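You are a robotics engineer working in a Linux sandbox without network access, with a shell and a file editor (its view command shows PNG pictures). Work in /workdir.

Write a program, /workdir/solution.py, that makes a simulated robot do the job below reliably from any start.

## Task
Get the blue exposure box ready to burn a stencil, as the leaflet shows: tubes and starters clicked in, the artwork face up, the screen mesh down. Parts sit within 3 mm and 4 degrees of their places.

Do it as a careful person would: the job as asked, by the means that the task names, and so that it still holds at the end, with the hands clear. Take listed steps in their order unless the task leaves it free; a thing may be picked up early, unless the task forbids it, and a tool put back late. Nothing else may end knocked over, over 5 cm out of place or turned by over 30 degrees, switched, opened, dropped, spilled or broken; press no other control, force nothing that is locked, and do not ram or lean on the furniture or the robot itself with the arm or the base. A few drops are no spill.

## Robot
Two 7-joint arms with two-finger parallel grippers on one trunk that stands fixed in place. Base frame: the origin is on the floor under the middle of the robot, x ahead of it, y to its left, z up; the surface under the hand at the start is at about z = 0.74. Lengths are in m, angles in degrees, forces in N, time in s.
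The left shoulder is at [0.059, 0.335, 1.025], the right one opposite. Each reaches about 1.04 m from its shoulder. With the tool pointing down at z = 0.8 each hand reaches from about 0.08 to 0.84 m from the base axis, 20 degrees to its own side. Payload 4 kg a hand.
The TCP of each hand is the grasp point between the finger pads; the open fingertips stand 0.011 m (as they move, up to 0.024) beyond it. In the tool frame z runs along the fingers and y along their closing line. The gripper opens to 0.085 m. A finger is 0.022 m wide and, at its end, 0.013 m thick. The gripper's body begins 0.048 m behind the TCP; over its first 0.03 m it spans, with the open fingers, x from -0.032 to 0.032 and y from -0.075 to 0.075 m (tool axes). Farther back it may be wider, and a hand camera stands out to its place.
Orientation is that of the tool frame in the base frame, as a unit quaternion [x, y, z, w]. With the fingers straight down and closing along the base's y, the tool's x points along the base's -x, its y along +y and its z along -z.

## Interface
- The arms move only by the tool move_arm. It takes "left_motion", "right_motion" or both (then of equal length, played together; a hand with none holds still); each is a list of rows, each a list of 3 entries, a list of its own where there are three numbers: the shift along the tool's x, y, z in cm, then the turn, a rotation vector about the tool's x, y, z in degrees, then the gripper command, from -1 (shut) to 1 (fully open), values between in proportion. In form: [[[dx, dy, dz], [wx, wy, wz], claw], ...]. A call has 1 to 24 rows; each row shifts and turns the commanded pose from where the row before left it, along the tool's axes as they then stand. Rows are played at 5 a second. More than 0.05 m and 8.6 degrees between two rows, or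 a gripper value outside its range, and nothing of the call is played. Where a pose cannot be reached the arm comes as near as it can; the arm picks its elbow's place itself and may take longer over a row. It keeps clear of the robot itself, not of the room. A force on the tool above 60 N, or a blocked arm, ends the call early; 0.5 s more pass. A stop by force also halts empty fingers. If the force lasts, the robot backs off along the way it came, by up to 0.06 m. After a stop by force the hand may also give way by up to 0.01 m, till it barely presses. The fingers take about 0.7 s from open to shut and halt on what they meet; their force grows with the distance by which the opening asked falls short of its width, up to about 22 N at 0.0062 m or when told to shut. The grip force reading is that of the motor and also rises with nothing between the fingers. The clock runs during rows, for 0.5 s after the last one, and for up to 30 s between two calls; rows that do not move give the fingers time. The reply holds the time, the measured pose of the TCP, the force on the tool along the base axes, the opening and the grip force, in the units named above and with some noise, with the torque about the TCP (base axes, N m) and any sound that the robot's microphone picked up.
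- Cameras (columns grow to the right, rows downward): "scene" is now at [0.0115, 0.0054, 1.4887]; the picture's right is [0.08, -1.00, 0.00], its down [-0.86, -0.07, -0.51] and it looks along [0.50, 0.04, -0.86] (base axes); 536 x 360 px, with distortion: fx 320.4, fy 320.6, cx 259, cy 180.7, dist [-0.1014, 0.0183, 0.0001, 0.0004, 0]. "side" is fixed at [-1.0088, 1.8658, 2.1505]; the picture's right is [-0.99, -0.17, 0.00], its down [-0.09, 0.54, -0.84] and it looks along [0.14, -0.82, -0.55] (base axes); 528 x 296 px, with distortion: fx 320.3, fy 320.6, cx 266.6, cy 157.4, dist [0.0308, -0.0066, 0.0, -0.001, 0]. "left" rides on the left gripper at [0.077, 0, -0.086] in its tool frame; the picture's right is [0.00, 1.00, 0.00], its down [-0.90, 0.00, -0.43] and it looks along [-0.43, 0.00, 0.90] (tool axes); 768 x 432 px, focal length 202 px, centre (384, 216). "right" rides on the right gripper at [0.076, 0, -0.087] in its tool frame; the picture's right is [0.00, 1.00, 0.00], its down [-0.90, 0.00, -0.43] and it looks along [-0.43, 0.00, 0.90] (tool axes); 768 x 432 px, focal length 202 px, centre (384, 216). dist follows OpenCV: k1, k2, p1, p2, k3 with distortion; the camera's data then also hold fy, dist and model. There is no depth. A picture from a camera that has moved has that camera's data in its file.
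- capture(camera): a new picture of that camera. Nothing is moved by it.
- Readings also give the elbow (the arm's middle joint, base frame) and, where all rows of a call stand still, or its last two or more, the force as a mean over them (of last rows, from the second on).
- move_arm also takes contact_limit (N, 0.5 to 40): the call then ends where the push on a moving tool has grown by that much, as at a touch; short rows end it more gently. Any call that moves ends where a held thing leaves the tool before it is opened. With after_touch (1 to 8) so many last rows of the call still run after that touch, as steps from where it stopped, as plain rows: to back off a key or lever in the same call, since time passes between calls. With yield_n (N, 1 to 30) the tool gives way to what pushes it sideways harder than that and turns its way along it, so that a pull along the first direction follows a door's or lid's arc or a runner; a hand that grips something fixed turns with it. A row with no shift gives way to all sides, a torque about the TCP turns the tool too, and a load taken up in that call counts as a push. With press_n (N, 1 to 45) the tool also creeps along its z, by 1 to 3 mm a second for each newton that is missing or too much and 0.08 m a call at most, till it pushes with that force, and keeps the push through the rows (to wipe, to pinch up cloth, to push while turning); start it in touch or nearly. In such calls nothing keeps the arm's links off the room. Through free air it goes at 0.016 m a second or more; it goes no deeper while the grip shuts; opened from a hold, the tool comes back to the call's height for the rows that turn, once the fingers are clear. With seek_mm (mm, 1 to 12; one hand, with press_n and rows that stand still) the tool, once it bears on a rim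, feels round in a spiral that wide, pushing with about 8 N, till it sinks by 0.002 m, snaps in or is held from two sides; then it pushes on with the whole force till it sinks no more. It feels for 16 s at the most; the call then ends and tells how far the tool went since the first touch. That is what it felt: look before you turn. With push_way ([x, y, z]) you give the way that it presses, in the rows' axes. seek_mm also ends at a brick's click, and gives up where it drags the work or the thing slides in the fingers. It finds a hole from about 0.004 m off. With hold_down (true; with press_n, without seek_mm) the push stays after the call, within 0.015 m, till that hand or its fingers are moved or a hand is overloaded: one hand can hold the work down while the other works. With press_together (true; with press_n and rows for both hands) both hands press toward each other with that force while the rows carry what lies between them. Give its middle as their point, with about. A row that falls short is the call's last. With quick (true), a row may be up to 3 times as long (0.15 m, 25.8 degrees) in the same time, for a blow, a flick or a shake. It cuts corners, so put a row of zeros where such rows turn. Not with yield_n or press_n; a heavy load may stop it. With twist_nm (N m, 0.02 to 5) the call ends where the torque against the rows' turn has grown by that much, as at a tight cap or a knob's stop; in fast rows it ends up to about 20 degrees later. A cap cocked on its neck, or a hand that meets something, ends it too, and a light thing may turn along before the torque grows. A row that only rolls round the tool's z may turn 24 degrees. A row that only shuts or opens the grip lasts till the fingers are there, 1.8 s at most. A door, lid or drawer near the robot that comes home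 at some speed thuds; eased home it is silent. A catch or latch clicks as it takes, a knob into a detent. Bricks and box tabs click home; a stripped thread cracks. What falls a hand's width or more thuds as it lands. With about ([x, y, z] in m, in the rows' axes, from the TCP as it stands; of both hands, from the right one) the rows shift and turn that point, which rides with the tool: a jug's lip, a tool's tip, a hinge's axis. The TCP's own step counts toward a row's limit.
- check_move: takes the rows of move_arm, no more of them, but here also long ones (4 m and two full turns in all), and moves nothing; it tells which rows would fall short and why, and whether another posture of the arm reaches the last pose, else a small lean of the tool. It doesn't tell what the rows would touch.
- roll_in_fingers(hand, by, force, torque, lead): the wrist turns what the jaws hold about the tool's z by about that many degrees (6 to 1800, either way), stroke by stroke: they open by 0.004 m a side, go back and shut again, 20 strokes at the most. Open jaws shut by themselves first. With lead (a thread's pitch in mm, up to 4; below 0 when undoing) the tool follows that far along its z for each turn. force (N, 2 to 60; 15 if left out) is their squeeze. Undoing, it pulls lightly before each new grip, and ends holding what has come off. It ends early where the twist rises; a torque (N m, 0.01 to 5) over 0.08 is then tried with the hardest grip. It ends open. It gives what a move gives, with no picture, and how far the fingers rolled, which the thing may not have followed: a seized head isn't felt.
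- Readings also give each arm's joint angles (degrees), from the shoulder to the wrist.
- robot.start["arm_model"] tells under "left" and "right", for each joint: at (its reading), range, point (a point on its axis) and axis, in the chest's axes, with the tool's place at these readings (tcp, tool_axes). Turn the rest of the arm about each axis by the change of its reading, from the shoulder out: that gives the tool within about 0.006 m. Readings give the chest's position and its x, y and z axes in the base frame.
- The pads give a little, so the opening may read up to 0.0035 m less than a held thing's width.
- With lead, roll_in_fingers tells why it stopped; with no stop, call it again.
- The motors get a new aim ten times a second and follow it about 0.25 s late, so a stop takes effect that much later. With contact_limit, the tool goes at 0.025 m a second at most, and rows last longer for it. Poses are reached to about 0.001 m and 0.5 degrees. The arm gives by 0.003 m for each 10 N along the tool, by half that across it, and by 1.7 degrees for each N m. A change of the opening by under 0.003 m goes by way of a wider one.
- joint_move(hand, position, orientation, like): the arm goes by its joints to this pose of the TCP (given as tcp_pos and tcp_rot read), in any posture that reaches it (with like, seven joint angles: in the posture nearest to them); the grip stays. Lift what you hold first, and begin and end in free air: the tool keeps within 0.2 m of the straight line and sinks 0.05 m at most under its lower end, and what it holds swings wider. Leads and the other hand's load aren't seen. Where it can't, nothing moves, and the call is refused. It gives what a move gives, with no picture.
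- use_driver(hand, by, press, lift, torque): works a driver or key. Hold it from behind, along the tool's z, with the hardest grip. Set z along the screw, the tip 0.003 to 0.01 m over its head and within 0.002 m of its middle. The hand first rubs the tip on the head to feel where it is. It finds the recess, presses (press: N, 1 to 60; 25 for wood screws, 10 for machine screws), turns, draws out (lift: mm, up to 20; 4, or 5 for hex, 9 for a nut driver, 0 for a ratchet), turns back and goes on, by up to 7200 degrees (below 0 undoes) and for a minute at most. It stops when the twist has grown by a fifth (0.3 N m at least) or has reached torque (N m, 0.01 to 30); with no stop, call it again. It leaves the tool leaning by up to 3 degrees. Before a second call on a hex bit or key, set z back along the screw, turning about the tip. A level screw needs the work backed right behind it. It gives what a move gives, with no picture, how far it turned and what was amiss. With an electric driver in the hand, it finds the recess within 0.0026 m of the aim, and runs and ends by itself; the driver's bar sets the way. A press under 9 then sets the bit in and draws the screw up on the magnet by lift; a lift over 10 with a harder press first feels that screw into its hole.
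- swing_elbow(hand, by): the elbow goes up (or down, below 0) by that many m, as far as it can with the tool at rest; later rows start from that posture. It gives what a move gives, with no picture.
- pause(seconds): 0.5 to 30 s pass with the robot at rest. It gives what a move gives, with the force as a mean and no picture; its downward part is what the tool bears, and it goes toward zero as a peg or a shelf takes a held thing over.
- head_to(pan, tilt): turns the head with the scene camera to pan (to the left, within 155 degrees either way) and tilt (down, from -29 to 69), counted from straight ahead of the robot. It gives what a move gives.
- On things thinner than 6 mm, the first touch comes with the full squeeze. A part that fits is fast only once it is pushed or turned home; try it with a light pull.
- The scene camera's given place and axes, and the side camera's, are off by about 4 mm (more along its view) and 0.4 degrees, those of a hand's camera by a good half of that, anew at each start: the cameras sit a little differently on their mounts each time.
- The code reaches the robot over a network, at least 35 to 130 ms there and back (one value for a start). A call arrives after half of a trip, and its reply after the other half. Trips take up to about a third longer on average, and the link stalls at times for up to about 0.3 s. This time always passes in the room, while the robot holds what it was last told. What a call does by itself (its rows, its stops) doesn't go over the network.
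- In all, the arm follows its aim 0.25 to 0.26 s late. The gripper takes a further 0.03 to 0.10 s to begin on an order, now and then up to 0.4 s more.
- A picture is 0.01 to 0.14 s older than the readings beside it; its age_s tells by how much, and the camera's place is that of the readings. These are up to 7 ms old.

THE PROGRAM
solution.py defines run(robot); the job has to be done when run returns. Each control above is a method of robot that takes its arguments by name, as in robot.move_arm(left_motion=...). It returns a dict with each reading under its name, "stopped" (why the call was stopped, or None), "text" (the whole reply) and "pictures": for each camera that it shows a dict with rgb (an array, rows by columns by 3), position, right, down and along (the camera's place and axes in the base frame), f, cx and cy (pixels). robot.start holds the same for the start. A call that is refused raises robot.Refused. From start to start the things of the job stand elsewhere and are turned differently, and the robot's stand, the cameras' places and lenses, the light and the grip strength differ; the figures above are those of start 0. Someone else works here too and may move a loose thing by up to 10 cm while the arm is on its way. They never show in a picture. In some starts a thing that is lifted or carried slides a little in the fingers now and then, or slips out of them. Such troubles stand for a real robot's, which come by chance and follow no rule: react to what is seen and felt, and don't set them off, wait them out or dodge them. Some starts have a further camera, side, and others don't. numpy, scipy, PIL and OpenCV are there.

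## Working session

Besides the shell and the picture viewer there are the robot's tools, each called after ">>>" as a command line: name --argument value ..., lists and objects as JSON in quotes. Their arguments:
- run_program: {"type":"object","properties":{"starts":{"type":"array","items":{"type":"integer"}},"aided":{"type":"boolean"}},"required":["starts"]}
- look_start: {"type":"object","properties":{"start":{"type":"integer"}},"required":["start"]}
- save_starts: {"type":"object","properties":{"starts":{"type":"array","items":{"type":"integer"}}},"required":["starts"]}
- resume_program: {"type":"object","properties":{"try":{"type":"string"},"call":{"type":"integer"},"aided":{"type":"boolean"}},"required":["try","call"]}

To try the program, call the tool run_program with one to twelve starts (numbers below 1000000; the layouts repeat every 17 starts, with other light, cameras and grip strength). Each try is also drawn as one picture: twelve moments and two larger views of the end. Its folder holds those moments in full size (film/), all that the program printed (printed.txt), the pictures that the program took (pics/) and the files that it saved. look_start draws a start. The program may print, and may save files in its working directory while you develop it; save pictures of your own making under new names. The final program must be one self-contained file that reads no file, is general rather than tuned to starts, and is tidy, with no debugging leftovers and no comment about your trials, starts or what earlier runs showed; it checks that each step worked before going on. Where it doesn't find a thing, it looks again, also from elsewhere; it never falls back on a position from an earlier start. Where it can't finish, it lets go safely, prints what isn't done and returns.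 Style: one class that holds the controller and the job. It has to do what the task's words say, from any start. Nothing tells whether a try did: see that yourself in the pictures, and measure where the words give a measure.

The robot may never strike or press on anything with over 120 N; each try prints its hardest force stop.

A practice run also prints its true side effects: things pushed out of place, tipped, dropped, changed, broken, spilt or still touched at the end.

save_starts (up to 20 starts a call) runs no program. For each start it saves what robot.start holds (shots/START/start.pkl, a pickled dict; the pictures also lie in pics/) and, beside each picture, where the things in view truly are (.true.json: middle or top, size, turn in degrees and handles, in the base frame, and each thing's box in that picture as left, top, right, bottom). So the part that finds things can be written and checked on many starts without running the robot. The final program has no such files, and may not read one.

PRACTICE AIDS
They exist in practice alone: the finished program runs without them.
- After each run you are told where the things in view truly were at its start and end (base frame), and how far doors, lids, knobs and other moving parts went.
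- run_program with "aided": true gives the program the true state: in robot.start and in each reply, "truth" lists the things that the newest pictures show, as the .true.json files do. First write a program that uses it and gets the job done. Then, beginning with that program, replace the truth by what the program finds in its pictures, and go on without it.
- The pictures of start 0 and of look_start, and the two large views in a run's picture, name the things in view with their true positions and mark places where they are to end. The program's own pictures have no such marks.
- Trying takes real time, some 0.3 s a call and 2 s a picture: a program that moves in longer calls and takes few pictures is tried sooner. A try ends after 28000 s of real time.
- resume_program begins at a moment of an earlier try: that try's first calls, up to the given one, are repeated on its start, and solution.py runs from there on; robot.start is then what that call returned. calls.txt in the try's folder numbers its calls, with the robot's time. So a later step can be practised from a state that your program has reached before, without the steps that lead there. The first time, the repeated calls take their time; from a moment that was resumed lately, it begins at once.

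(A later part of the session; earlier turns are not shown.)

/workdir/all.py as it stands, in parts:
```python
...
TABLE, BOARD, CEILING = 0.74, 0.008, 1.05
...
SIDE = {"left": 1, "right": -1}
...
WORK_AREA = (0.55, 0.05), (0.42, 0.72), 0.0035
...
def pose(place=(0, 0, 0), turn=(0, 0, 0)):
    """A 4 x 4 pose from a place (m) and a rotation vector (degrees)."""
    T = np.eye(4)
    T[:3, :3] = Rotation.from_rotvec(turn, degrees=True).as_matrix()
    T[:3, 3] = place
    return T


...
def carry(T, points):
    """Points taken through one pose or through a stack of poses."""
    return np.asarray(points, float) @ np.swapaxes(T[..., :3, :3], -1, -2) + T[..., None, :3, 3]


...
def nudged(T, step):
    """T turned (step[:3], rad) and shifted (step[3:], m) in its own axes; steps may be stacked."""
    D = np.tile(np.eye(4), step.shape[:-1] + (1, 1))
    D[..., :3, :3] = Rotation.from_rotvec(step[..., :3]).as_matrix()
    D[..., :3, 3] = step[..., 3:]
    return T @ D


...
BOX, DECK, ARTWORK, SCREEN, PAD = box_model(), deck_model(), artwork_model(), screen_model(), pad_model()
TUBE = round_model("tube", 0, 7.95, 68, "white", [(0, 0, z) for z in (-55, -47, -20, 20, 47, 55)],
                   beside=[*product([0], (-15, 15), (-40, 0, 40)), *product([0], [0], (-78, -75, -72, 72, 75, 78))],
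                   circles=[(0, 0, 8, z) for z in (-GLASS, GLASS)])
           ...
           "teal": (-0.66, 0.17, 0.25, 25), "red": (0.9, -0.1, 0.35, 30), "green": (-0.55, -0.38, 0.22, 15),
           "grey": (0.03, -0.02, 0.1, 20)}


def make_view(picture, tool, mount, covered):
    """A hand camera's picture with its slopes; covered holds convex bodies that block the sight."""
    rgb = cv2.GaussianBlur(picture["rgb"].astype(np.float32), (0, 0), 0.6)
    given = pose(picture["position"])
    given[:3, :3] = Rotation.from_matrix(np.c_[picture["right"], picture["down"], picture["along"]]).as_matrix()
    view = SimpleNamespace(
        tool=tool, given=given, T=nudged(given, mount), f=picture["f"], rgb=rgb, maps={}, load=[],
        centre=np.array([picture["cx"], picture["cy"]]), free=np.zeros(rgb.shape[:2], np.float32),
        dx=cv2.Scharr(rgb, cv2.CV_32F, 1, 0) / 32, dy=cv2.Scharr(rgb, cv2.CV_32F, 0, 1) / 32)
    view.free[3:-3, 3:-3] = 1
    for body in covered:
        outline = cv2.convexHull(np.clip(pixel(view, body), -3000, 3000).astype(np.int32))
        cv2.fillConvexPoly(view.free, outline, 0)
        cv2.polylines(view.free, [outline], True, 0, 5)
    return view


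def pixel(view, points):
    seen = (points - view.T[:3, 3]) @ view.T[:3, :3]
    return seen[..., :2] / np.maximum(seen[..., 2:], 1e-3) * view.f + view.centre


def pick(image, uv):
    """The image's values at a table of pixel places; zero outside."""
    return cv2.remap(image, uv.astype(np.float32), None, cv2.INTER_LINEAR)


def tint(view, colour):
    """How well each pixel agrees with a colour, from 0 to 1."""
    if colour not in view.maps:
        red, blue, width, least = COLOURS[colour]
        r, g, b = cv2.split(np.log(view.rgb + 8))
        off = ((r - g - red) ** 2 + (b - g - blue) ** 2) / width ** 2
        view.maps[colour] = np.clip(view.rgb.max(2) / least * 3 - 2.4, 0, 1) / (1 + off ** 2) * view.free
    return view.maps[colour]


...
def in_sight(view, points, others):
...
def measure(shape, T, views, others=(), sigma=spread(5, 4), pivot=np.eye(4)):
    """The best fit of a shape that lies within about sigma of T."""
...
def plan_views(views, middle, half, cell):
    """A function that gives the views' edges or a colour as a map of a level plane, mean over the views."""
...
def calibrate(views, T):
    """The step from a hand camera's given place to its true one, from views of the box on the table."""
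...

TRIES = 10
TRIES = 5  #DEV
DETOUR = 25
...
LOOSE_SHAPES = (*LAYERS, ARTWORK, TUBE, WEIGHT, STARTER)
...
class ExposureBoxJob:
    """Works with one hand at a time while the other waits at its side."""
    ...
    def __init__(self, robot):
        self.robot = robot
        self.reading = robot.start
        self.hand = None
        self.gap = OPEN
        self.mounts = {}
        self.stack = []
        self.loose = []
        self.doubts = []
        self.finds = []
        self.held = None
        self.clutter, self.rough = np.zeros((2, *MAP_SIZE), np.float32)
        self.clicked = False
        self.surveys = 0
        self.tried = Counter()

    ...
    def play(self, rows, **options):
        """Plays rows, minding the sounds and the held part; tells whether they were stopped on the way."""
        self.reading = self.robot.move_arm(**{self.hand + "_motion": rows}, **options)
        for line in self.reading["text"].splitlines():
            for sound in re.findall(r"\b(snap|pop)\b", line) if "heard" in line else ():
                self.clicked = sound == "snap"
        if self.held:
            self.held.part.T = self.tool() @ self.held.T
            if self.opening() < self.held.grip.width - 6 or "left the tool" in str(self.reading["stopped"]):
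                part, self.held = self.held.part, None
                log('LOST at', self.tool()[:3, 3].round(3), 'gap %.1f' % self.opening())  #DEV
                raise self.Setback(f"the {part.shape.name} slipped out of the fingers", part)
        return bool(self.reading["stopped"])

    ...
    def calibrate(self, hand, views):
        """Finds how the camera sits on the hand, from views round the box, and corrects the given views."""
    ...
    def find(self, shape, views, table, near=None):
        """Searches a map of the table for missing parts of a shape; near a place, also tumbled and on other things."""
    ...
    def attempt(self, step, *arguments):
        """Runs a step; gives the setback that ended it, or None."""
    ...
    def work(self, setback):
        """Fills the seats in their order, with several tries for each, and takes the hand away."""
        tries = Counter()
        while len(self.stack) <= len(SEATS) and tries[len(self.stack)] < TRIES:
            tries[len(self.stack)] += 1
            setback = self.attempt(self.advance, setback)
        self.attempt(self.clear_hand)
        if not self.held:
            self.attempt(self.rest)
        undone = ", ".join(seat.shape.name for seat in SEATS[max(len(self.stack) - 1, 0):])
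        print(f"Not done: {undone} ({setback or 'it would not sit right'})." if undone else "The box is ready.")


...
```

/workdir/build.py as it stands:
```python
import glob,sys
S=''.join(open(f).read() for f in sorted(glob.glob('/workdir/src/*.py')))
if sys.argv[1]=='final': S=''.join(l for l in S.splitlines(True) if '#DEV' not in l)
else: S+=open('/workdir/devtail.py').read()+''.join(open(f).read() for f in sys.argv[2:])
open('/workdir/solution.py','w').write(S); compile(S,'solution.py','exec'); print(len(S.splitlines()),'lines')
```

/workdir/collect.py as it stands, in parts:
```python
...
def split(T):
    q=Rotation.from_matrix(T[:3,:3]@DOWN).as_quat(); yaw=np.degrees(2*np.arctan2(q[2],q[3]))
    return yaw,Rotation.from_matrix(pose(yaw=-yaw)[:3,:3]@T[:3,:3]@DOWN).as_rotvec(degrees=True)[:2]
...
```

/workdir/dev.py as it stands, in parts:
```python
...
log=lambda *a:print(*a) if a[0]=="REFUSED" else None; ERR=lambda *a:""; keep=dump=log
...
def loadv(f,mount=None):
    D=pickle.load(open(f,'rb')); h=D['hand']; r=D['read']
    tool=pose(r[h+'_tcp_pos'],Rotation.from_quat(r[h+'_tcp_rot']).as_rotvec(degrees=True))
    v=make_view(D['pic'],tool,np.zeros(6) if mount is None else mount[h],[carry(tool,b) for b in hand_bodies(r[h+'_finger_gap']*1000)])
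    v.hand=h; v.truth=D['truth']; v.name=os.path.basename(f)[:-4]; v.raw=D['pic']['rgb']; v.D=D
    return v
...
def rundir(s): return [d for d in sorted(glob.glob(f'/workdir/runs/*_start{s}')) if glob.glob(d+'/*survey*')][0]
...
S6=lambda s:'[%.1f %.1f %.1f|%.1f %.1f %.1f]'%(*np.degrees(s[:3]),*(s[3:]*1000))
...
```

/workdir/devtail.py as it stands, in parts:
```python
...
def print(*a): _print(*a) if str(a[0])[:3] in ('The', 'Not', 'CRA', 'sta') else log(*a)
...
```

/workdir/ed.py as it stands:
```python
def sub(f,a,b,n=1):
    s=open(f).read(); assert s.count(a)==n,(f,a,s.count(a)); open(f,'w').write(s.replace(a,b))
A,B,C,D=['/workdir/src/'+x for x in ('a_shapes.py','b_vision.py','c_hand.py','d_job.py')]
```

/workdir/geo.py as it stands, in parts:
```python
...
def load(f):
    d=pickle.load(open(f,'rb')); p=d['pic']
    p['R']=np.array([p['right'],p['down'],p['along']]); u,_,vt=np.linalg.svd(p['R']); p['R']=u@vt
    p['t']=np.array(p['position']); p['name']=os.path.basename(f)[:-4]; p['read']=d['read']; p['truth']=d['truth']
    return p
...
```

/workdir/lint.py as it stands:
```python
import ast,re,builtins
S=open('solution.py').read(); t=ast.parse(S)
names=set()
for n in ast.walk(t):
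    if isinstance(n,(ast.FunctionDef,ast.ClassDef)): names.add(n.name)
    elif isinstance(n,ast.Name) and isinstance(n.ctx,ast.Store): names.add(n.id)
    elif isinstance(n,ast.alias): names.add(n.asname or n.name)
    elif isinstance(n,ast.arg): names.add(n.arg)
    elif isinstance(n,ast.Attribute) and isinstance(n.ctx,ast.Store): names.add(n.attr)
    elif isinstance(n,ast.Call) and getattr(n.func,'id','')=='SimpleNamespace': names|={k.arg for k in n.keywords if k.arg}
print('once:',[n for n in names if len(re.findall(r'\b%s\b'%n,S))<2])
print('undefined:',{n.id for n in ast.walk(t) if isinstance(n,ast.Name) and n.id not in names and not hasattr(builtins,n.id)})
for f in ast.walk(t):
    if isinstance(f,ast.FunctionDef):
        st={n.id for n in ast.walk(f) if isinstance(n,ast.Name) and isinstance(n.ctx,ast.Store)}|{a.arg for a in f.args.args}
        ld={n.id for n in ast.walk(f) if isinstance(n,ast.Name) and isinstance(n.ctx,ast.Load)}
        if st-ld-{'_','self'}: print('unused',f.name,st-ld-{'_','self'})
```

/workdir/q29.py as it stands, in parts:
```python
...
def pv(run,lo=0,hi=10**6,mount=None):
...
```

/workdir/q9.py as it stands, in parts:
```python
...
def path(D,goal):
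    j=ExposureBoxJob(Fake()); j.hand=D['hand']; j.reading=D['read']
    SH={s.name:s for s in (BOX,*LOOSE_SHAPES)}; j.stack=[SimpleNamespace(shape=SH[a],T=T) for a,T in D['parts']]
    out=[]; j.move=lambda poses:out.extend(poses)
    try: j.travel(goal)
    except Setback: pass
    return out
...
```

View /workdir/v/a.png

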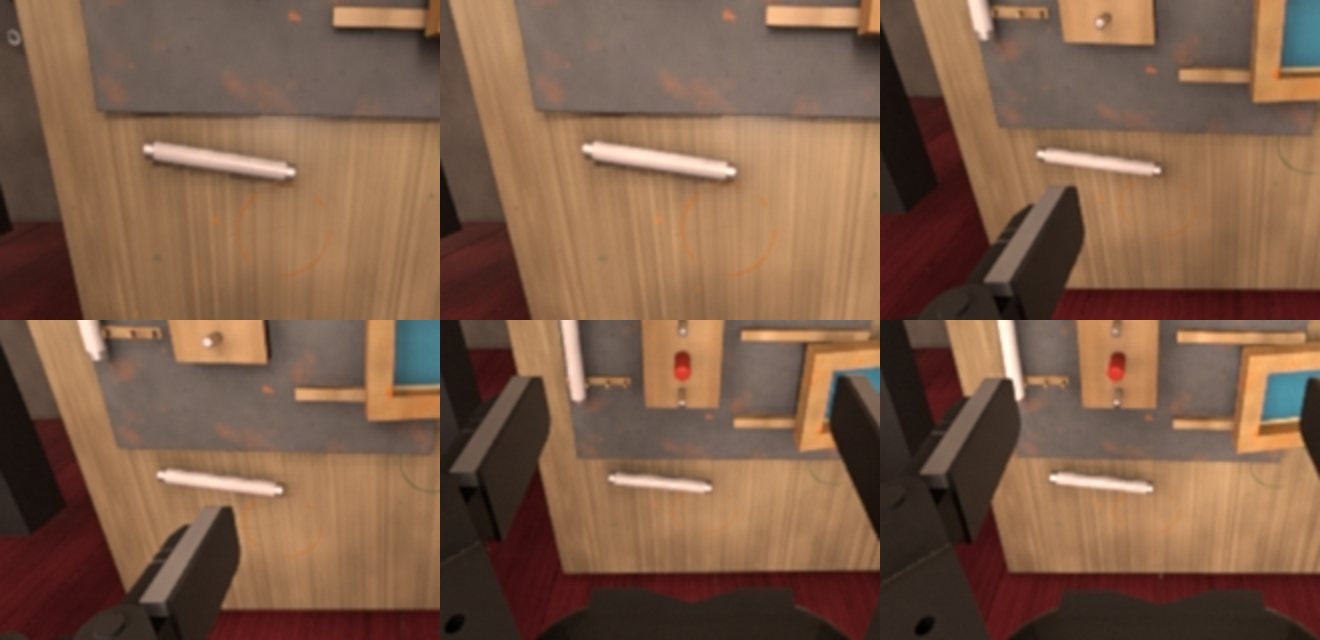

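```bash
cd /workdir && cat > q30.py <<'EOF'
from q29 import *
def cast(v):
    m=cv2.erode(np.uint8(v.free==0),np.ones((15,15)),borderValue=0)>0
    c=np.log(np.median(v.rgb[m],0)+0.01); c2=np.log(v.rgb[m].mean(0)); p=v.rgb[m]; L=np.log(p+1); 
    return np.array([np.median(L[:,0]-L[:,1]),np.median(L[:,2]-L[:,1]),np.median(p[:,1])])
def tubecol(V,Ts):
    out=[]
    for v in V:
        for T in Ts:
            P=carry(T,TUBE.tints[0][1][1:5]); ok=in_sight(v,P,())
            if np.linalg.norm(v.T[:2,3]-T[:2,3])<0.3: out+=list(np.log(pick(v.rgb,pixel(v,P)[None])[0][ok]+8))
    o=np.array(out); o=o[o.max(1)<np.log(258)] if (o.max(1)<np.log(258)).sum()>4 else o
    return np.array([np.median(o[:,0]-o[:,1]),np.median(o[:,2]-o[:,1])])
V=pv('041_start139',30,52); V=[v for v in V if v.hand=='right']
print(139,np.mean([cast(v) for v in V],0),np.std([cast(v) for v in V],0),tubecol(V,[pose([0.413,-0.382,0.748],[0,0,-9])@pose(turn=(0,90,0))]))
for s in range(17,34):
    m=pickle.load(open(rundir(s)+'/mount.pk','rb')); V=[loadv(f,m) for f in sorted(glob.glob(rundir(s)+'/*survey_right.pkl'))[::2]]
    Ts=[T for n,T in pickle.load(open(rundir(s)+'/known.pk','rb')) if n=='tube']
    print(s,np.mean([cast(v) for v in V],0),np.std([cast(v) for v in V],0),tubecol(V,Ts))
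for d in sorted(glob.glob('runs/03[456]_*')+glob.glob('runs/04*')):
    r=os.path.basename(d); V=pv(r,10,60); print(r,*[np.mean([cast(v) for v in V if v.hand==h][:3],0) for h in SIDE])
EOF
timeout 100 python q30.py
```

```text
139 [ 0.25 -0.2  34.12] [0.01 0.01 3.14] [ 0.16 -0.09]
17 [ 0.03 -0.09 32.38] [0.   0.01 1.73] [-0.01 -0.01]
18 [ 0.04 -0.07 24.3 ] [0.   0.01 0.93] [0.   0.01]
19 [ 0.07 -0.08 31.37] [0.   0.01 1.24] [0.03 0.  ]
20 [ 0.12 -0.13 27.54] [0.   0.01 1.53] [ 0.05 -0.03]
21 [ 0.09 -0.1  36.61] [0.01 0.01 2.33] [ 0.02 -0.01]
22 [ 0.09 -0.12 32.25] [0.01 0.01 1.93] [ 0.02 -0.02]
23 [ 0.05 -0.06 32.93] [0.01 0.01 1.35] [0.02 0.02]
24 [ 0.12 -0.12 35.64] [0.   0.01 1.3 ] [ 0.06 -0.03]
25 [ 0.11 -0.09 27.7 ] [0.   0.01 0.95] [ 0.05 -0.  ]
26 [ 0.09 -0.08 32.99] [0.   0.01 1.23] [ 0.04 -0.  ]
27 [ 0.06 -0.08 32.2 ] [0.01 0.01 2.64] [-0.    0.01]
28 [ 0.13 -0.12 26.84] [0.01 0.02 0.7 ] [ 0.05 -0.02]
29 [ 0.06 -0.08 42.18] [0.01 0.02 3.37] [0.01 0.  ]
30 [ 0.08 -0.1  33.85] [0.   0.01 2.29] [ 0.03 -0.01]
31 [ 0.08 -0.09 32.46] [0.01 0.01 0.79] [0.01 0.  ]
32 [ 0.11 -0.11 31.16] [0.   0.01 1.92] [ 0.04 -0.01]
33 [ 0.12 -0.13 23.6 ] [0.01 0.02 3.14] [ 0.03 -0.02]
034_start116 [ 0.16 -0.13 21.79] [ 0.08 -0.1  36.23]
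034_start117 [ 0.12 -0.13 18.09] [ 0.17 -0.16 30.88]
034_start118 [ 0.13 -0.11 17.69] [ 0.09 -0.1  31.1 ]
034_start119 [ 0.06 -0.09 18.75] [ 0.08 -0.09 29.3 ]
034_start120 [ 0.12 -0.09 24.16] [ 0.07 -0.09 37.76]
034_start121 [ 0.13 -0.15 20.72] [ 0.1  -0.1  35.41]
035_start105 [ 0.11 -0.07 28.41] [ 0.12 -0.11 34.39]
035_start106 [ 0.15 -0.15 20.  ] [ 0.06 -0.08 30.13]
035_start107 [ 0.11 -0.11 29.13] [ 0.08 -0.08 26.72]
035_start108 [ 0.09 -0.12 26.74] [ 0.05 -0.09 35.82]
035_start109 [ 0.18 -0.13 18.71] [ 0.07 -0.08 31.07]
035_start110 [ 0.16 -0.14 18.64] [ 0.09 -0.11 35.67]
036_start104 [ 0.14 -0.12 21.16] [ 0.11 -0.09 34.41]
036_start111 [ 0.1  -0.09 16.38] [ 0.1  -0.08 31.06]
036_start112 [ 0.1  -0.08 27.77] [ 0.02 -0.04 27.27]
036_start113 [ 0.12 -0.13 23.98] [ 0.12 -0.13 28.8 ]
036_start114 [ 0.06 -0.1  22.84] [ 0.08 -0.11 30.8 ]
036_start115 [ 0.11 -0.11 20.58] [ 0.11 -0.1  29.7 ]
040_start130 [ 0.11 -0.14 27.52] [ 0.14 -0.15 30.14]
040_start131 [ 0.11 -0.13 23.23] [ 0.1  -0.12 34.54]
040_start132 [ 0.13 -0.19 21.54] [ 0.12 -0.14 32.61]
040_start133 [ 0.09 -0.11 23.01] [ 0.1  -0.12 28.9 ]
040_start134 [ 0.16 -0.17 17.62] [ 0.14 -0.12 28.66]
040_start135 [ 0.11 -0.09 19.16] [ 0.08 -0.1  28.66]
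041_start136 [ 0.18 -0.14 18.52] [ 0.11 -0.12 30.73]
041_start137 [ 0.16 -0.17 21.09] [ 0.11 -0.14 36.73]
041_start138 [ 0.13 -0.11 19.87] [ 0.07 -0.07 34.1 ]
041_start139 [ 0.09 -0.09 22.48] [ 0.25 -0.19 32.67]
041_start140 [ 0.18 -0.2  19.61] [ 0.13 -0.16 29.7 ]
041_start141 [ 0.09 -0.09 24.19] [ 0.12 -0.11 31.27]
```

```bash
cd /workdir && cat > e24.py <<'EOF'
from ed import *
sub(B,'''"grey": (0.03, -0.02, 0.1, 20)}
''','''"grey": (0.03, -0.02, 0.1, 20)}
FINGER_COLOUR, HARMLESS_CAST = np.array([0.1, 0.0, -0.11]), 0.025
''')
sub(B,'''rgb=rgb, maps={}, load=[],''','''rgb=rgb, gains=np.ones(3), maps={}, load=[],''')
sub(B,'''def pixel(view, points):''','''def white_balance(view):
    """Gains for red, green and blue that take a strong colour cast out, judged by the grey fingers."""
    fingers = np.log(view.rgb[cv2.erode(np.uint8(view.free == 0), np.ones((15, 15)), borderValue=0) > 0] + 1)
    cast = np.median(fingers - fingers[:, 1:2], 0) - FINGER_COLOUR
    return np.exp(np.clip(cast, -HARMLESS_CAST, HARMLESS_CAST) - cast)


def pixel(view, points):''')
sub(B,'''        r, g, b = cv2.split(np.log(view.rgb + 8))
''','''        balanced = np.minimum(view.rgb * view.gains, 255 * view.gains.min()).astype(np.float32)
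        r, g, b = cv2.split(np.log(balanced + 8))
''')
sub(D,'''        self.mounts = {}
''','''        self.mounts = {}
        self.gains = {}
''')
sub(D,'''        held = self.held
        if held:
            held.part.T, moved''','''        if self.hand not in self.gains:
            self.gains[self.hand] = white_balance(view)
        view.gains, held = self.gains[self.hand], self.held
        if held:
            held.part.T, moved''')
sub(D,'''TRIES = 10
''','''TRIES, TRIES_PER_SURVEY = 12, 4
''')
sub(D,'''            tries[len(self.stack)] += 1
            setback = self.attempt(self.advance, setback)
''','''            step, surveys = len(self.stack), self.surveys
            setback = self.attempt(self.advance, setback)
            tries[step] += TRIES_PER_SURVEY if self.surveys > surveys else 1
''')
EOF
python e24.py && python build.py final && python lint.py && cat > q31.py <<'EOF'
from q29 import *
import dev
r=sys.argv[1]; V=pv(r,10,110); B=pose([*map(float,sys.argv[2].split(',')[:2]),TABLE],[0,0,float(sys.argv[2].split(',')[2])])
H={h:[v for v in V if v.hand==h] for h in SIDE}; S=[]
for h in SIDE:
    m=calibrate(H[h][2:10],B); g=white_balance(H[h][0]); print(h,g,S6(m))
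    for v in H[h]: v.T=nudged(v.given,m); v.g=g
    S+=H[h][:6:2]
for on in (0,1):
    for v in S: v.gains=v.g if on else np.ones(3); v.maps={}
    j=ExposureBoxJob(SimpleNamespace(start={})); j.stack=[SimpleNamespace(shape=BOX,T=B)]; out=[]
    dev.log=lambda *a:out.append('%s %s %s'%(a[1],a[2],a[3][:2])) if a[0]=='found' else None
    tb=plan_views(S,*WORK_AREA)
    for sh in LOOSE_SHAPES: j.find(sh,S,tb)
    print(r,on,'box %.2f'%measure(BOX,B,S).score,*out,sep=' | ',flush=True)
EOF
(timeout 120 python q31.py 041_start139 0.391,0.131,105 > o1.txt 2>&1; ) & (timeout 120 python q31.py 041_start140 0.591,0.051,58 > o2.txt 2>&1); wait; cat o1.txt o2.txt
```

```text
1727 lines
once: []
undefined: {'error'}
left [1. 1. 1.] [0.0 -0.0 -0.1|1.1 -0.3 2.2]
right [0.87 1.   1.06] [-0.0 0.1 0.0|-0.1 0.6 -0.5]
041_start139 | 0 | box 0.79 | deck 0.81 [0.57 0.47] | screen 0.81 [ 0.66 -0.23] | pad 0.71 [ 0.45 -0.17] | artwork 0.84 [0.38 0.41] | weight 0.88 [0.38 0.53] | weight 0.83 [0.62 0.28] | starter 0.82 [ 0.38 -0.06] | starter 0.71 [0.53 0.06]
041_start139 | 1 | box 0.79 | deck 0.81 [0.57 0.47] | screen 0.81 [ 0.66 -0.23] | pad 0.81 [ 0.45 -0.17] | artwork 0.84 [0.38 0.41] | tube 0.49 [ 0.33 -0.17] | tube 0.39 [ 0.41 -0.38] | weight 0.88 [0.38 0.53] | weight 0.83 [0.62 0.28] | starter 0.88 [0.53 0.06] | starter 0.82 [ 0.38 -0.06]
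left [0.95 1.   1.06] [-0.2 -0.1 -0.2|0.6 1.8 -2.3]
right [0.99 1.   1.02] [0.1 0.1 -0.0|-2.7 -0.3 -4.3]
041_start140 | 0 | box 0.71 | deck 0.81 [0.63 0.38] | screen 0.84 [ 0.66 -0.28] | pad 0.84 [ 0.53 -0.28] | artwork 0.87 [0.46 0.35] | tube 0.52 [ 0.36 -0.15] | tube 0.46 [ 0.55 -0.1 ] | weight 0.85 [0.61 0.53] | weight 0.71 [0.39 0.48] | starter 0.82 [ 0.61 -0.41] | starter 0.82 [ 0.4  -0.27]
041_start140 | 1 | box 0.71 | deck 0.81 [0.63 0.38] | screen 0.84 [ 0.66 -0.28] | pad 0.84 [ 0.53 -0.28] | artwork 0.87 [0.46 0.35] | tube 0.52 [ 0.36 -0.15] | tube 0.43 [ 0.55 -0.1 ] | weight 0.85 [0.61 0.53] | weight 0.83 [0.39 0.48] | starter 0.82 [ 0.61 -0.41] | starter 0.82 [ 0.4  -0.27]
```

```bash
cd /workdir && cp solution.py final_042.py && cp -r src src_042 && wc -l solution.py && python -m py_compile solution.py && diff final_040.py solution.py
```

```text
1727 solution.py
267a268
> FINGER_COLOUR, HARMLESS_CAST = np.array([0.1, 0.0, -0.11]), 0.025
276c277
<         tool=tool, given=given, T=nudged(given, mount), f=picture["f"], rgb=rgb, maps={}, load=[],
---
>         tool=tool, given=given, T=nudged(given, mount), f=picture["f"], rgb=rgb, gains=np.ones(3), maps={}, load=[],
286a288,294
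> def white_balance(view):
>     """Gains for red, green and blue that take a strong colour cast out, judged by the grey fingers."""
>     fingers = np.log(view.rgb[cv2.erode(np.uint8(view.free == 0), np.ones((15, 15)), borderValue=0) > 0] + 1)
>     cast = np.median(fingers - fingers[:, 1:2], 0) - FINGER_COLOUR
>     return np.exp(np.clip(cast, -HARMLESS_CAST, HARMLESS_CAST) - cast)
> 
> 
301c309,310
<         r, g, b = cv2.split(np.log(view.rgb + 8))
---
>         balanced = np.minimum(view.rgb * view.gains, 255 * view.gains.min()).astype(np.float32)
>         r, g, b = cv2.split(np.log(balanced + 8))
929c938
< TRIES = 10
---
> TRIES, TRIES_PER_SURVEY = 12, 4
977a987
>         self.gains = {}
1155c1165,1167
<         held = self.held
---
>         if self.hand not in self.gains:
>             self.gains[self.hand] = white_balance(view)
>         view.gains, held = self.gains[self.hand], self.held
1704c1716
<             tries[len(self.stack)] += 1
---
>             step, surveys = len(self.stack), self.surveys
1705a1718
>             tries[step] += TRIES_PER_SURVEY if self.surveys > surveys else 1
```

>>> run_program --starts '[142,143,144,145,146,147]' --aided false

```text
start 142: the program ran to its end; ended at 790 s after 498 calls; force stops 0; side effects: none; picture: runs/042_start142/film.png
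truly, at the start (base frame, m): exposure box middle [0.534, 0.028, 0.771], turned 121.0 degrees; window deck middle [0.543, 0.409, 0.773], turned 70.0 degrees; artwork plate middle [0.369, 0.371, 0.761], turned -91.0 degrees; coated screen middle [0.583, -0.304, 0.767], turned 80.0 degrees; pressure pad middle [0.438, -0.219, 0.775], turned -89.0 degrees; ring weight middle [0.339, 0.108, 0.75], turned -82.0 degrees; ring weight middle [0.361, 0.179, 0.75], turned 72.0 degrees; lamp tube middle [0.336, -0.378, 0.756], turned -149.0 degrees; lamp tube middle [0.437, -0.377, 0.756], turned 99.0 degrees; lamp starter middle [0.578, -0.172, 0.766], turned 5.0 degrees; lamp starter middle [0.633, -0.174, 0.766], turned -19.0 degrees; lamp board middle [0.474, -0.258, 0.75], turned -89.0 degrees; deck board middle [0.469, 0.369, 0.749], turned -91.0 degrees; leaflet middle [0.786, 0.022, 0.873], turned -91.0 degrees
truly, at the end (base frame, m): exposure box middle [0.534, 0.028, 0.771], turned 121.0 degrees; window deck middle [0.534, 0.028, 0.81], turned -59.0 degrees; artwork plate middle [0.534, 0.028, 0.805], turned -59.0 degrees; coated screen middle [0.534, 0.028, 0.818], turned 121.0 degrees; pressure pad middle [0.533, 0.028, 0.837], turned -59.0 degrees; ring weight middle [0.556, -0.008, 0.843], turned -55.0 degrees; ring weight middle [0.512, 0.065, 0.843], turned 0.0 degrees; lamp tube middle [0.531, 0.026, 0.774], turned 121.0 degrees; lamp tube middle [0.495, 0.004, 0.774], turned 121.0 degrees; deck board middle [0.469, 0.369, 0.749], turned -91.0 degrees; green t-shirt middle [0.498, 0.688, 0.766]; lamp board middle [0.474, -0.258, 0.75], turned -89.0 degrees
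Tube clicked in: 0.4 mm, 0.9 degrees off.
Tube clicked in: 0.6 mm, 0.2 degrees off.
Starter clicked in: 0.8 mm, 0.0 degrees off.
Starter clicked in: 1.1 mm, 0.0 degrees off.
Deck in place: 0.4 mm, 0.0 degrees off.
Artwork in place: 1.1 mm, 0.2 degrees off.
Screen in place: 0.7 mm, 0.1 degrees off.
Pad in place: 2.1 mm, 1.2 degrees off.
Weight in place: 1.2 mm, 0.0 degrees off.
Weight in place: 1.3 mm, 0.0 degrees off.
The box is ready.

start 143: the program ran to its end; ended at 896 s after 514 calls; force stops 0; side effects: none; picture: runs/042_start143/film.png
truly, at the start (base frame, m): exposure box middle [0.622, 0.041, 0.771], turned -173.0 degrees; window deck middle [0.669, 0.487, 0.773], turned 80.0 degrees; artwork plate middle [0.476, 0.403, 0.761], turned -88.0 degrees; coated screen middle [0.659, -0.21, 0.768], turned -90.0 degrees; pressure pad middle [0.527, -0.17, 0.775], turned -90.0 degrees; ring weight middle [0.43, 0.508, 0.758], turned 38.0 degrees; ring weight middle [0.515, 0.186, 0.75], turned 6.0 degrees; lamp tube middle [0.431, -0.024, 0.752], turned -77.0 degrees; lamp tube middle [0.536, -0.342, 0.756], turned -71.0 degrees; lamp starter middle [0.451, -0.255, 0.766], turned 51.0 degrees; lamp starter middle [0.416, -0.38, 0.758], turned 129.0 degrees; deck board middle [0.576, 0.406, 0.749], turned -88.0 degrees; lamp board middle [0.562, -0.21, 0.75], turned -90.0 degrees
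truly, at the end (base frame, m): exposure box middle [0.622, 0.041, 0.771], turned -173.0 degrees; window deck middle [0.621, 0.042, 0.81], turned 7.0 degrees; artwork plate middle [0.621, 0.042, 0.805], turned 7.0 degrees; coated screen middle [0.62, 0.041, 0.818], turned -173.0 degrees; pressure pad middle [0.621, 0.042, 0.837], turned -173.0 degrees; ring weight middle [0.578, 0.037, 0.843], turned 62.0 degrees; ring weight middle [0.664, 0.048, 0.843], turned -37.0 degrees; deck board middle [0.576, 0.406, 0.749], turned -88.0 degrees; lamp board middle [0.562, -0.21, 0.75], turned -90.0 degrees; green t-shirt middle [0.598, 0.738, 0.766]
Tube clicked in: 0.8 mm, 1.2 degrees off.
Tube clicked in: 0.3 mm, 0.7 degrees off.
Starter clicked in: 2.0 mm, 0.0 degrees off.
Starter clicked in: 0.4 mm, 0.0 degrees off.
Deck in place: 0.7 mm, 0.1 degrees off.
Artwork in place: 1.0 mm, 0.3 degrees off.
Screen in place: 0.6 mm, 0.3 degrees off.
Pad in place: 2.5 mm, 0.1 degrees off.
Weight in place: 1.4 mm, 0.0 degrees off.
Weight in place: 1.8 mm, 0.0 degrees off.
The box is ready.

start 144: the program ran to its end; ended at 907 s after 546 calls; force stops 0; side effects: none; picture: runs/042_start144/film.png
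truly, at the start (base frame, m): exposure box middle [0.573, 0.107, 0.771], turned -19.0 degrees; window deck middle [0.667, 0.497, 0.768], turned -20.0 degrees; artwork plate middle [0.423, 0.433, 0.761], turned -91.0 degrees; coated screen middle [0.667, -0.258, 0.768], turned 76.0 degrees; pressure pad middle [0.477, -0.17, 0.775], turned -90.0 degrees; ring weight middle [0.346, 0.343, 0.756], turned -111.0 degrees; ring weight middle [0.434, 0.612, 0.75], turned -25.0 degrees; lamp tube middle [0.373, -0.384, 0.748], turned 175.0 degrees; lamp tube middle [0.584, -0.057, 0.748], turned 179.0 degrees; lamp starter middle [0.557, -0.209, 0.766], turned -78.0 degrees; lamp starter middle [0.546, -0.337, 0.766], turned 109.0 degrees; deck board middle [0.523, 0.432, 0.749], turned -91.0 degrees; lamp board middle [0.512, -0.21, 0.75], turned -90.0 degrees; green t-shirt middle [0.548, 0.737, 0.766]
truly, at the end (base frame, m): exposure box middle [0.573, 0.107, 0.771], turned -19.0 degrees; window deck middle [0.573, 0.107, 0.81], turned -19.0 degrees; artwork plate middle [0.574, 0.106, 0.805], turned 161.0 degrees; coated screen middle [0.574, 0.107, 0.818], turned -19.0 degrees; pressure pad middle [0.574, 0.107, 0.837], turned 161.0 degrees; ring weight middle [0.615, 0.094, 0.843], turned -72.0 degrees; ring weight middle [0.534, 0.121, 0.843], turned -139.0 degrees; lamp tube middle [0.588, 0.15, 0.774], turned 161.0 degrees; lamp tube middle [0.574, 0.11, 0.774], turned 161.0 degrees; deck board middle [0.523, 0.432, 0.749], turned -91.0 degrees; lamp board middle [0.512, -0.21, 0.75], turned -90.0 degrees; green t-shirt middle [0.548, 0.737, 0.766]
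Tube clicked in: 0.2 mm, 0.8 degrees off.
Tube clicked in: 0.6 mm, 1.8 degrees off.
Starter clicked in: 1.1 mm, 0.0 degrees off.
Starter clicked in: 1.0 mm, 0.0 degrees off.
Deck in place: 0.8 mm, 0.1 degrees off.
Artwork in place: 1.1 mm, 0.2 degrees off.
Screen in place: 0.6 mm, 0.2 degrees off.
Pad in place: 1.3 mm, 0.0 degrees off.
Weight in place: 0.8 mm, 0.0 degrees off.
Weight in place: 1.8 mm, 0.0 degrees off.
The box is ready.

start 145: the program ran to its end; ended at 1041 s after 582 calls; force stops 0; side effects: none; picture: runs/042_start145/film.png
truly, at the start (base frame, m): exposure box middle [0.506, 0.077, 0.771], turned 82.0 degrees; window deck middle [0.68, 0.44, 0.769], turned 3.0 degrees; artwork plate middle [0.462, 0.36, 0.761], turned -90.0 degrees; coated screen middle [0.708, -0.272, 0.768], turned -152.0 degrees; pressure pad middle [0.527, -0.22, 0.775], turned -90.0 degrees; ring weight middle [0.465, 0.542, 0.75], turned 148.0 degrees; ring weight middle [0.714, 0.155, 0.75], turned -14.0 degrees; lamp tube middle [0.524, -0.093, 0.748], turned -168.0 degrees; lamp tube middle [0.521, -0.426, 0.753], turned 99.0 degrees; lamp starter middle [0.447, -0.469, 0.758], turned -43.0 degrees; lamp starter middle [0.38, -0.12, 0.758], turned -98.0 degrees; lamp board middle [0.562, -0.26, 0.75], turned -90.0 degrees; deck board middle [0.562, 0.36, 0.749], turned -90.0 degrees; leaflet middle [0.871, 0.08, 0.873], turned -90.0 degrees
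truly, at the end (base frame, m): exposure box middle [0.506, 0.077, 0.771], turned 82.0 degrees; window deck middle [0.506, 0.077, 0.81], turned -98.0 degrees; artwork plate middle [0.507, 0.077, 0.805], turned -98.0 degrees; coated screen middle [0.507, 0.078, 0.818], turned -98.0 degrees; pressure pad middle [0.507, 0.078, 0.837], turned -97.0 degrees; ring weight middle [0.501, 0.035, 0.843], turned -59.0 degrees; ring weight middle [0.513, 0.12, 0.843], turned -174.0 degrees; lamp tube middle [0.46, 0.084, 0.774], turned -98.0 degrees; deck board middle [0.562, 0.36, 0.749], turned -90.0 degrees; lamp board middle [0.562, -0.26, 0.75], turned -90.0 degrees; green t-shirt middle [0.598, 0.688, 0.766]
Tube clicked in: 0.7 mm, 1.0 degrees off.
Setback: the tube isn't where it was.
Tube clicked in: 0.7 mm, 1.5 degrees off.
Starter clicked in: 0.9 mm, 3.0 degrees off.
Starter clicked in: 0.4 mm, 0.0 degrees off.
Deck in place: 0.9 mm, 0.0 degrees off.
Artwork in place: 1.0 mm, 0.1 degrees off.
Screen in place: 1.5 mm, 0.0 degrees off.
Pad in place: 2.4 mm, 0.4 degrees off.
Setback: the weight slipped out of the fingers.
Setback: the weight slipped out of the fingers.
Weight in place: 1.7 mm, 0.0 degrees off.
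Weight in place: 1.7 mm, 0.0 degrees off.
The box is ready.

start 146: the program ran to its end; ended at 886 s after 546 calls; force stops 0; side effects: none; picture: runs/042_start146/film.png
truly, at the start (base frame, m): exposure box middle [0.507, 0.025, 0.771], turned 146.0 degrees; window deck middle [0.57, 0.386, 0.771], turned -12.0 degrees; artwork plate middle [0.357, 0.358, 0.761], turned -92.0 degrees; coated screen middle [0.634, -0.312, 0.767], turned -151.0 degrees; pressure pad middle [0.427, -0.22, 0.775], turned -90.0 degrees; ring weight middle [0.456, 0.54, 0.75], turned 38.0 degrees; ring weight middle [0.318, 0.112, 0.75], turned -102.0 degrees; lamp tube middle [0.309, -0.22, 0.76], turned -90.0 degrees; lamp tube middle [0.599, -0.183, 0.756], turned 174.0 degrees; lamp starter middle [0.45, -0.339, 0.766], turned -66.0 degrees; lamp starter middle [0.39, -0.487, 0.758], turned 26.0 degrees; deck board middle [0.457, 0.354, 0.749], turned -92.0 degrees; lamp board middle [0.462, -0.26, 0.75], turned -90.0 degrees; leaflet middle [0.809, 0.025, 0.873], turned -90.0 degrees
truly, at the end (base frame, m): exposure box middle [0.507, 0.026, 0.771], turned 146.0 degrees; window deck middle [0.508, 0.026, 0.81], turned -34.0 degrees; artwork plate middle [0.508, 0.026, 0.805], turned -34.0 degrees; coated screen middle [0.507, 0.026, 0.818], turned 145.0 degrees; pressure pad middle [0.508, 0.026, 0.837], turned 145.0 degrees; ring weight middle [0.472, 0.051, 0.843], turned -41.0 degrees; ring weight middle [0.542, 0.002, 0.843], turned -78.0 degrees; deck board middle [0.457, 0.354, 0.749], turned -92.0 degrees; lamp board middle [0.462, -0.26, 0.75], turned -90.0 degrees; green t-shirt middle [0.498, 0.688, 0.766]
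Tube clicked in: 0.1 mm, 1.0 degrees off.
Tube clicked in: 0.1 mm, 0.9 degrees off.
Starter clicked in: 0.7 mm, 0.0 degrees off.
Starter clicked in: 1.8 mm, 2.5 degrees off.
Deck in place: 0.4 mm, 0.0 degrees off.
Artwork in place: 1.1 mm, 0.0 degrees off.
Screen in place: 0.6 mm, 0.3 degrees off.
Pad in place: 0.6 mm, 0.0 degrees off.
Weight in place: 1.1 mm, 0.0 degrees off.
Weight in place: 0.9 mm, 0.0 degrees off.
The box is ready.

start 147: the program ran to its end; ended at 861 s after 525 calls; force stops 0; side effects: none; picture: runs/042_start147/film.png
truly, at the start (base frame, m): exposure box middle [0.575, -0.072, 0.771], turned -95.0 degrees; window deck middle [0.607, 0.333, 0.773], turned -150.0 degrees; artwork plate middle [0.428, 0.28, 0.761], turned -89.0 degrees; coated screen middle [0.553, -0.504, 0.76], turned -152.0 degrees; pressure pad middle [0.48, -0.323, 0.775], turned -89.0 degrees; ring weight middle [0.401, 0.018, 0.75], turned 45.0 degrees; ring weight middle [0.366, 0.384, 0.758], turned -107.0 degrees; lamp tube middle [0.394, -0.134, 0.748], turned -108.0 degrees; lamp tube middle [0.406, -0.299, 0.76], turned -86.0 degrees; lamp starter middle [0.316, -0.485, 0.758], turned 25.0 degrees; lamp starter middle [0.363, -0.389, 0.766], turned -26.0 degrees; lamp board middle [0.516, -0.362, 0.75], turned -89.0 degrees; deck board middle [0.528, 0.282, 0.749], turned -89.0 degrees
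truly, at the end (base frame, m): exposure box middle [0.575, -0.072, 0.771], turned -95.0 degrees; window deck middle [0.576, -0.072, 0.81], turned 85.0 degrees; artwork plate middle [0.575, -0.072, 0.805], turned -95.0 degrees; coated screen middle [0.575, -0.072, 0.818], turned -95.0 degrees; pressure pad middle [0.576, -0.072, 0.837], turned 84.0 degrees; ring weight middle [0.58, -0.029, 0.843], turned 152.0 degrees; ring weight middle [0.571, -0.115, 0.843], turned -70.0 degrees; lamp tube middle [0.579, -0.072, 0.774], turned 85.0 degrees; green t-shirt middle [0.548, 0.588, 0.766]; lamp board middle [0.516, -0.362, 0.75], turned -89.0 degrees; deck board middle [0.528, 0.282, 0.749], turned -89.0 degrees
Tube clicked in: 0.5 mm, 1.1 degrees off.
Tube clicked in: 0.6 mm, 1.5 degrees off.
Starter clicked in: 0.6 mm, 0.0 degrees off.
Starter clicked in: 1.7 mm, 0.0 degrees off.
Deck in place: 0.9 mm, 0.0 degrees off.
Artwork in place: 1.0 mm, 0.0 degrees off.
Screen in place: 1.2 mm, 0.1 degrees off.
Pad in place: 0.9 mm, 0.3 degrees off.
Weight in place: 0.9 mm, 0.0 degrees off.
Weight in place: 0.9 mm, 0.0 degrees off.
The box is ready.
```

```bash
cd /workdir && cat chk.py && timeout 60 python chk.py 042 142:0.534,0.028,121 143:0.622,0.041,-173 144:0.573,0.107,-19 145:0.506,0.077,82 146:0.507,0.025,146 147:0.575,-0.072,-95 && cp v/a.png v/chk042.png
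```

```text
# chk.py RUN start:x,y,yaw ... : nominal seats of tubes/starters and artwork drawn on the program's pictures (unaided runs)
from dev import *
import json
ims=[]
for a in sys.argv[2:]:
    s,p=a.split(':'); x,y,yaw=map(float,p.split(',')); B=pose([x,y,TABLE],[0,0,yaw]); d=f'runs/{sys.argv[1]}_start{s}/pics/'
    V=[]
    for f in sorted(glob.glob(d+'*_left.json')+glob.glob(d+'*_right.json'))[16:]:
        J=json.load(open(f))
        if np.linalg.norm(np.array(J['position'])-B[:3,3])>0.33: continue
        J['rgb']=cv2.imread(f[:-4]+'png')[:,:,::-1]; v=make_view(J,np.eye(4),np.zeros(6),[]); v.raw=J['rgb']; v.n=os.path.basename(f)[:3]
        u=pixel(v,B[:3,3][None])[0]
        if abs(u[0]-384)<250 and 20<u[1]<330: V.append(v)
    items=[(st.shape,B@st.T) for st in SEATS[:4]]; rated=[]
    for v in V:
        g=min(coloured(carry(T,sh.tints[0][1]),'green',[v],(),0) for sh,T in items[2:])
        if g>0.15:
            Bv=measure(BOX,B,[v],items,spread(1,4)); its=[(st.shape,Bv.T@st.T) for st in SEATS[:4]]
            sc=[fit(sh,T,[v],[(BOX,Bv.T)],spread(0.01,0.01)).score for sh,T in its]
            rated.append((min(sc)+0.1*sum(sc),v,Bv.T,its))
    _,v,Bv,its=max(rated,key=first)
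    im=draw(v,[(BOX,Bv)],S=3); pad=np.zeros_like(v.free); v.free=v.free*1
    U=pixel(v,carry(Bv,BOX.points)); im=draw(v,its,S=3,crop=False,others=[(BOX,Bv)]); lo=np.maximum((U.min(0)-4)*3,0).astype(int); hi=((U.max(0)+4)*3).astype(int); im=im[lo[1]:hi[1],lo[0]:hi[0]].copy()
    cv2.putText(im,s+':'+v.n,(3,25),0,0.9,(0,0,255),2); ims.append(im)
    print(s,v.n,*['%s %.1fmm %.1f'%(sh.name,*misplacement(sh,fit(sh,T,[v],[(BOX,Bv)],spread(3,(1.5,1.5,1.5))).T,T)) for sh,T in its],sep=' | ')
sheet(ims,cols=3,W=500,A=0.8)
142 | 269 | tube 1.0mm 0.9 | tube 0.8mm 0.7 | starter 1.0mm 2.2 | starter 1.6mm 0.7
143 | 317 | tube 0.3mm 1.0 | tube 0.7mm 0.7 | starter 0.8mm 1.9 | starter 0.1mm 1.8
144 | 313 | tube 0.6mm 1.5 | tube 0.6mm 0.4 | starter 0.2mm 2.4 | starter 0.9mm 2.5
145 | 295 | tube 0.7mm 1.2 | tube 0.9mm 1.3 | starter 0.7mm 1.6 | starter 1.1mm 0.4
146 | 321 | tube 0.7mm 1.7 | tube 0.8mm 0.8 | starter 1.4mm 1.3 | starter 0.5mm 1.7
147 | 276 | tube 0.7mm 0.4 | tube 0.6mm 0.9 | starter 0.2mm 1.2 | starter 0.8mm 1.4
```

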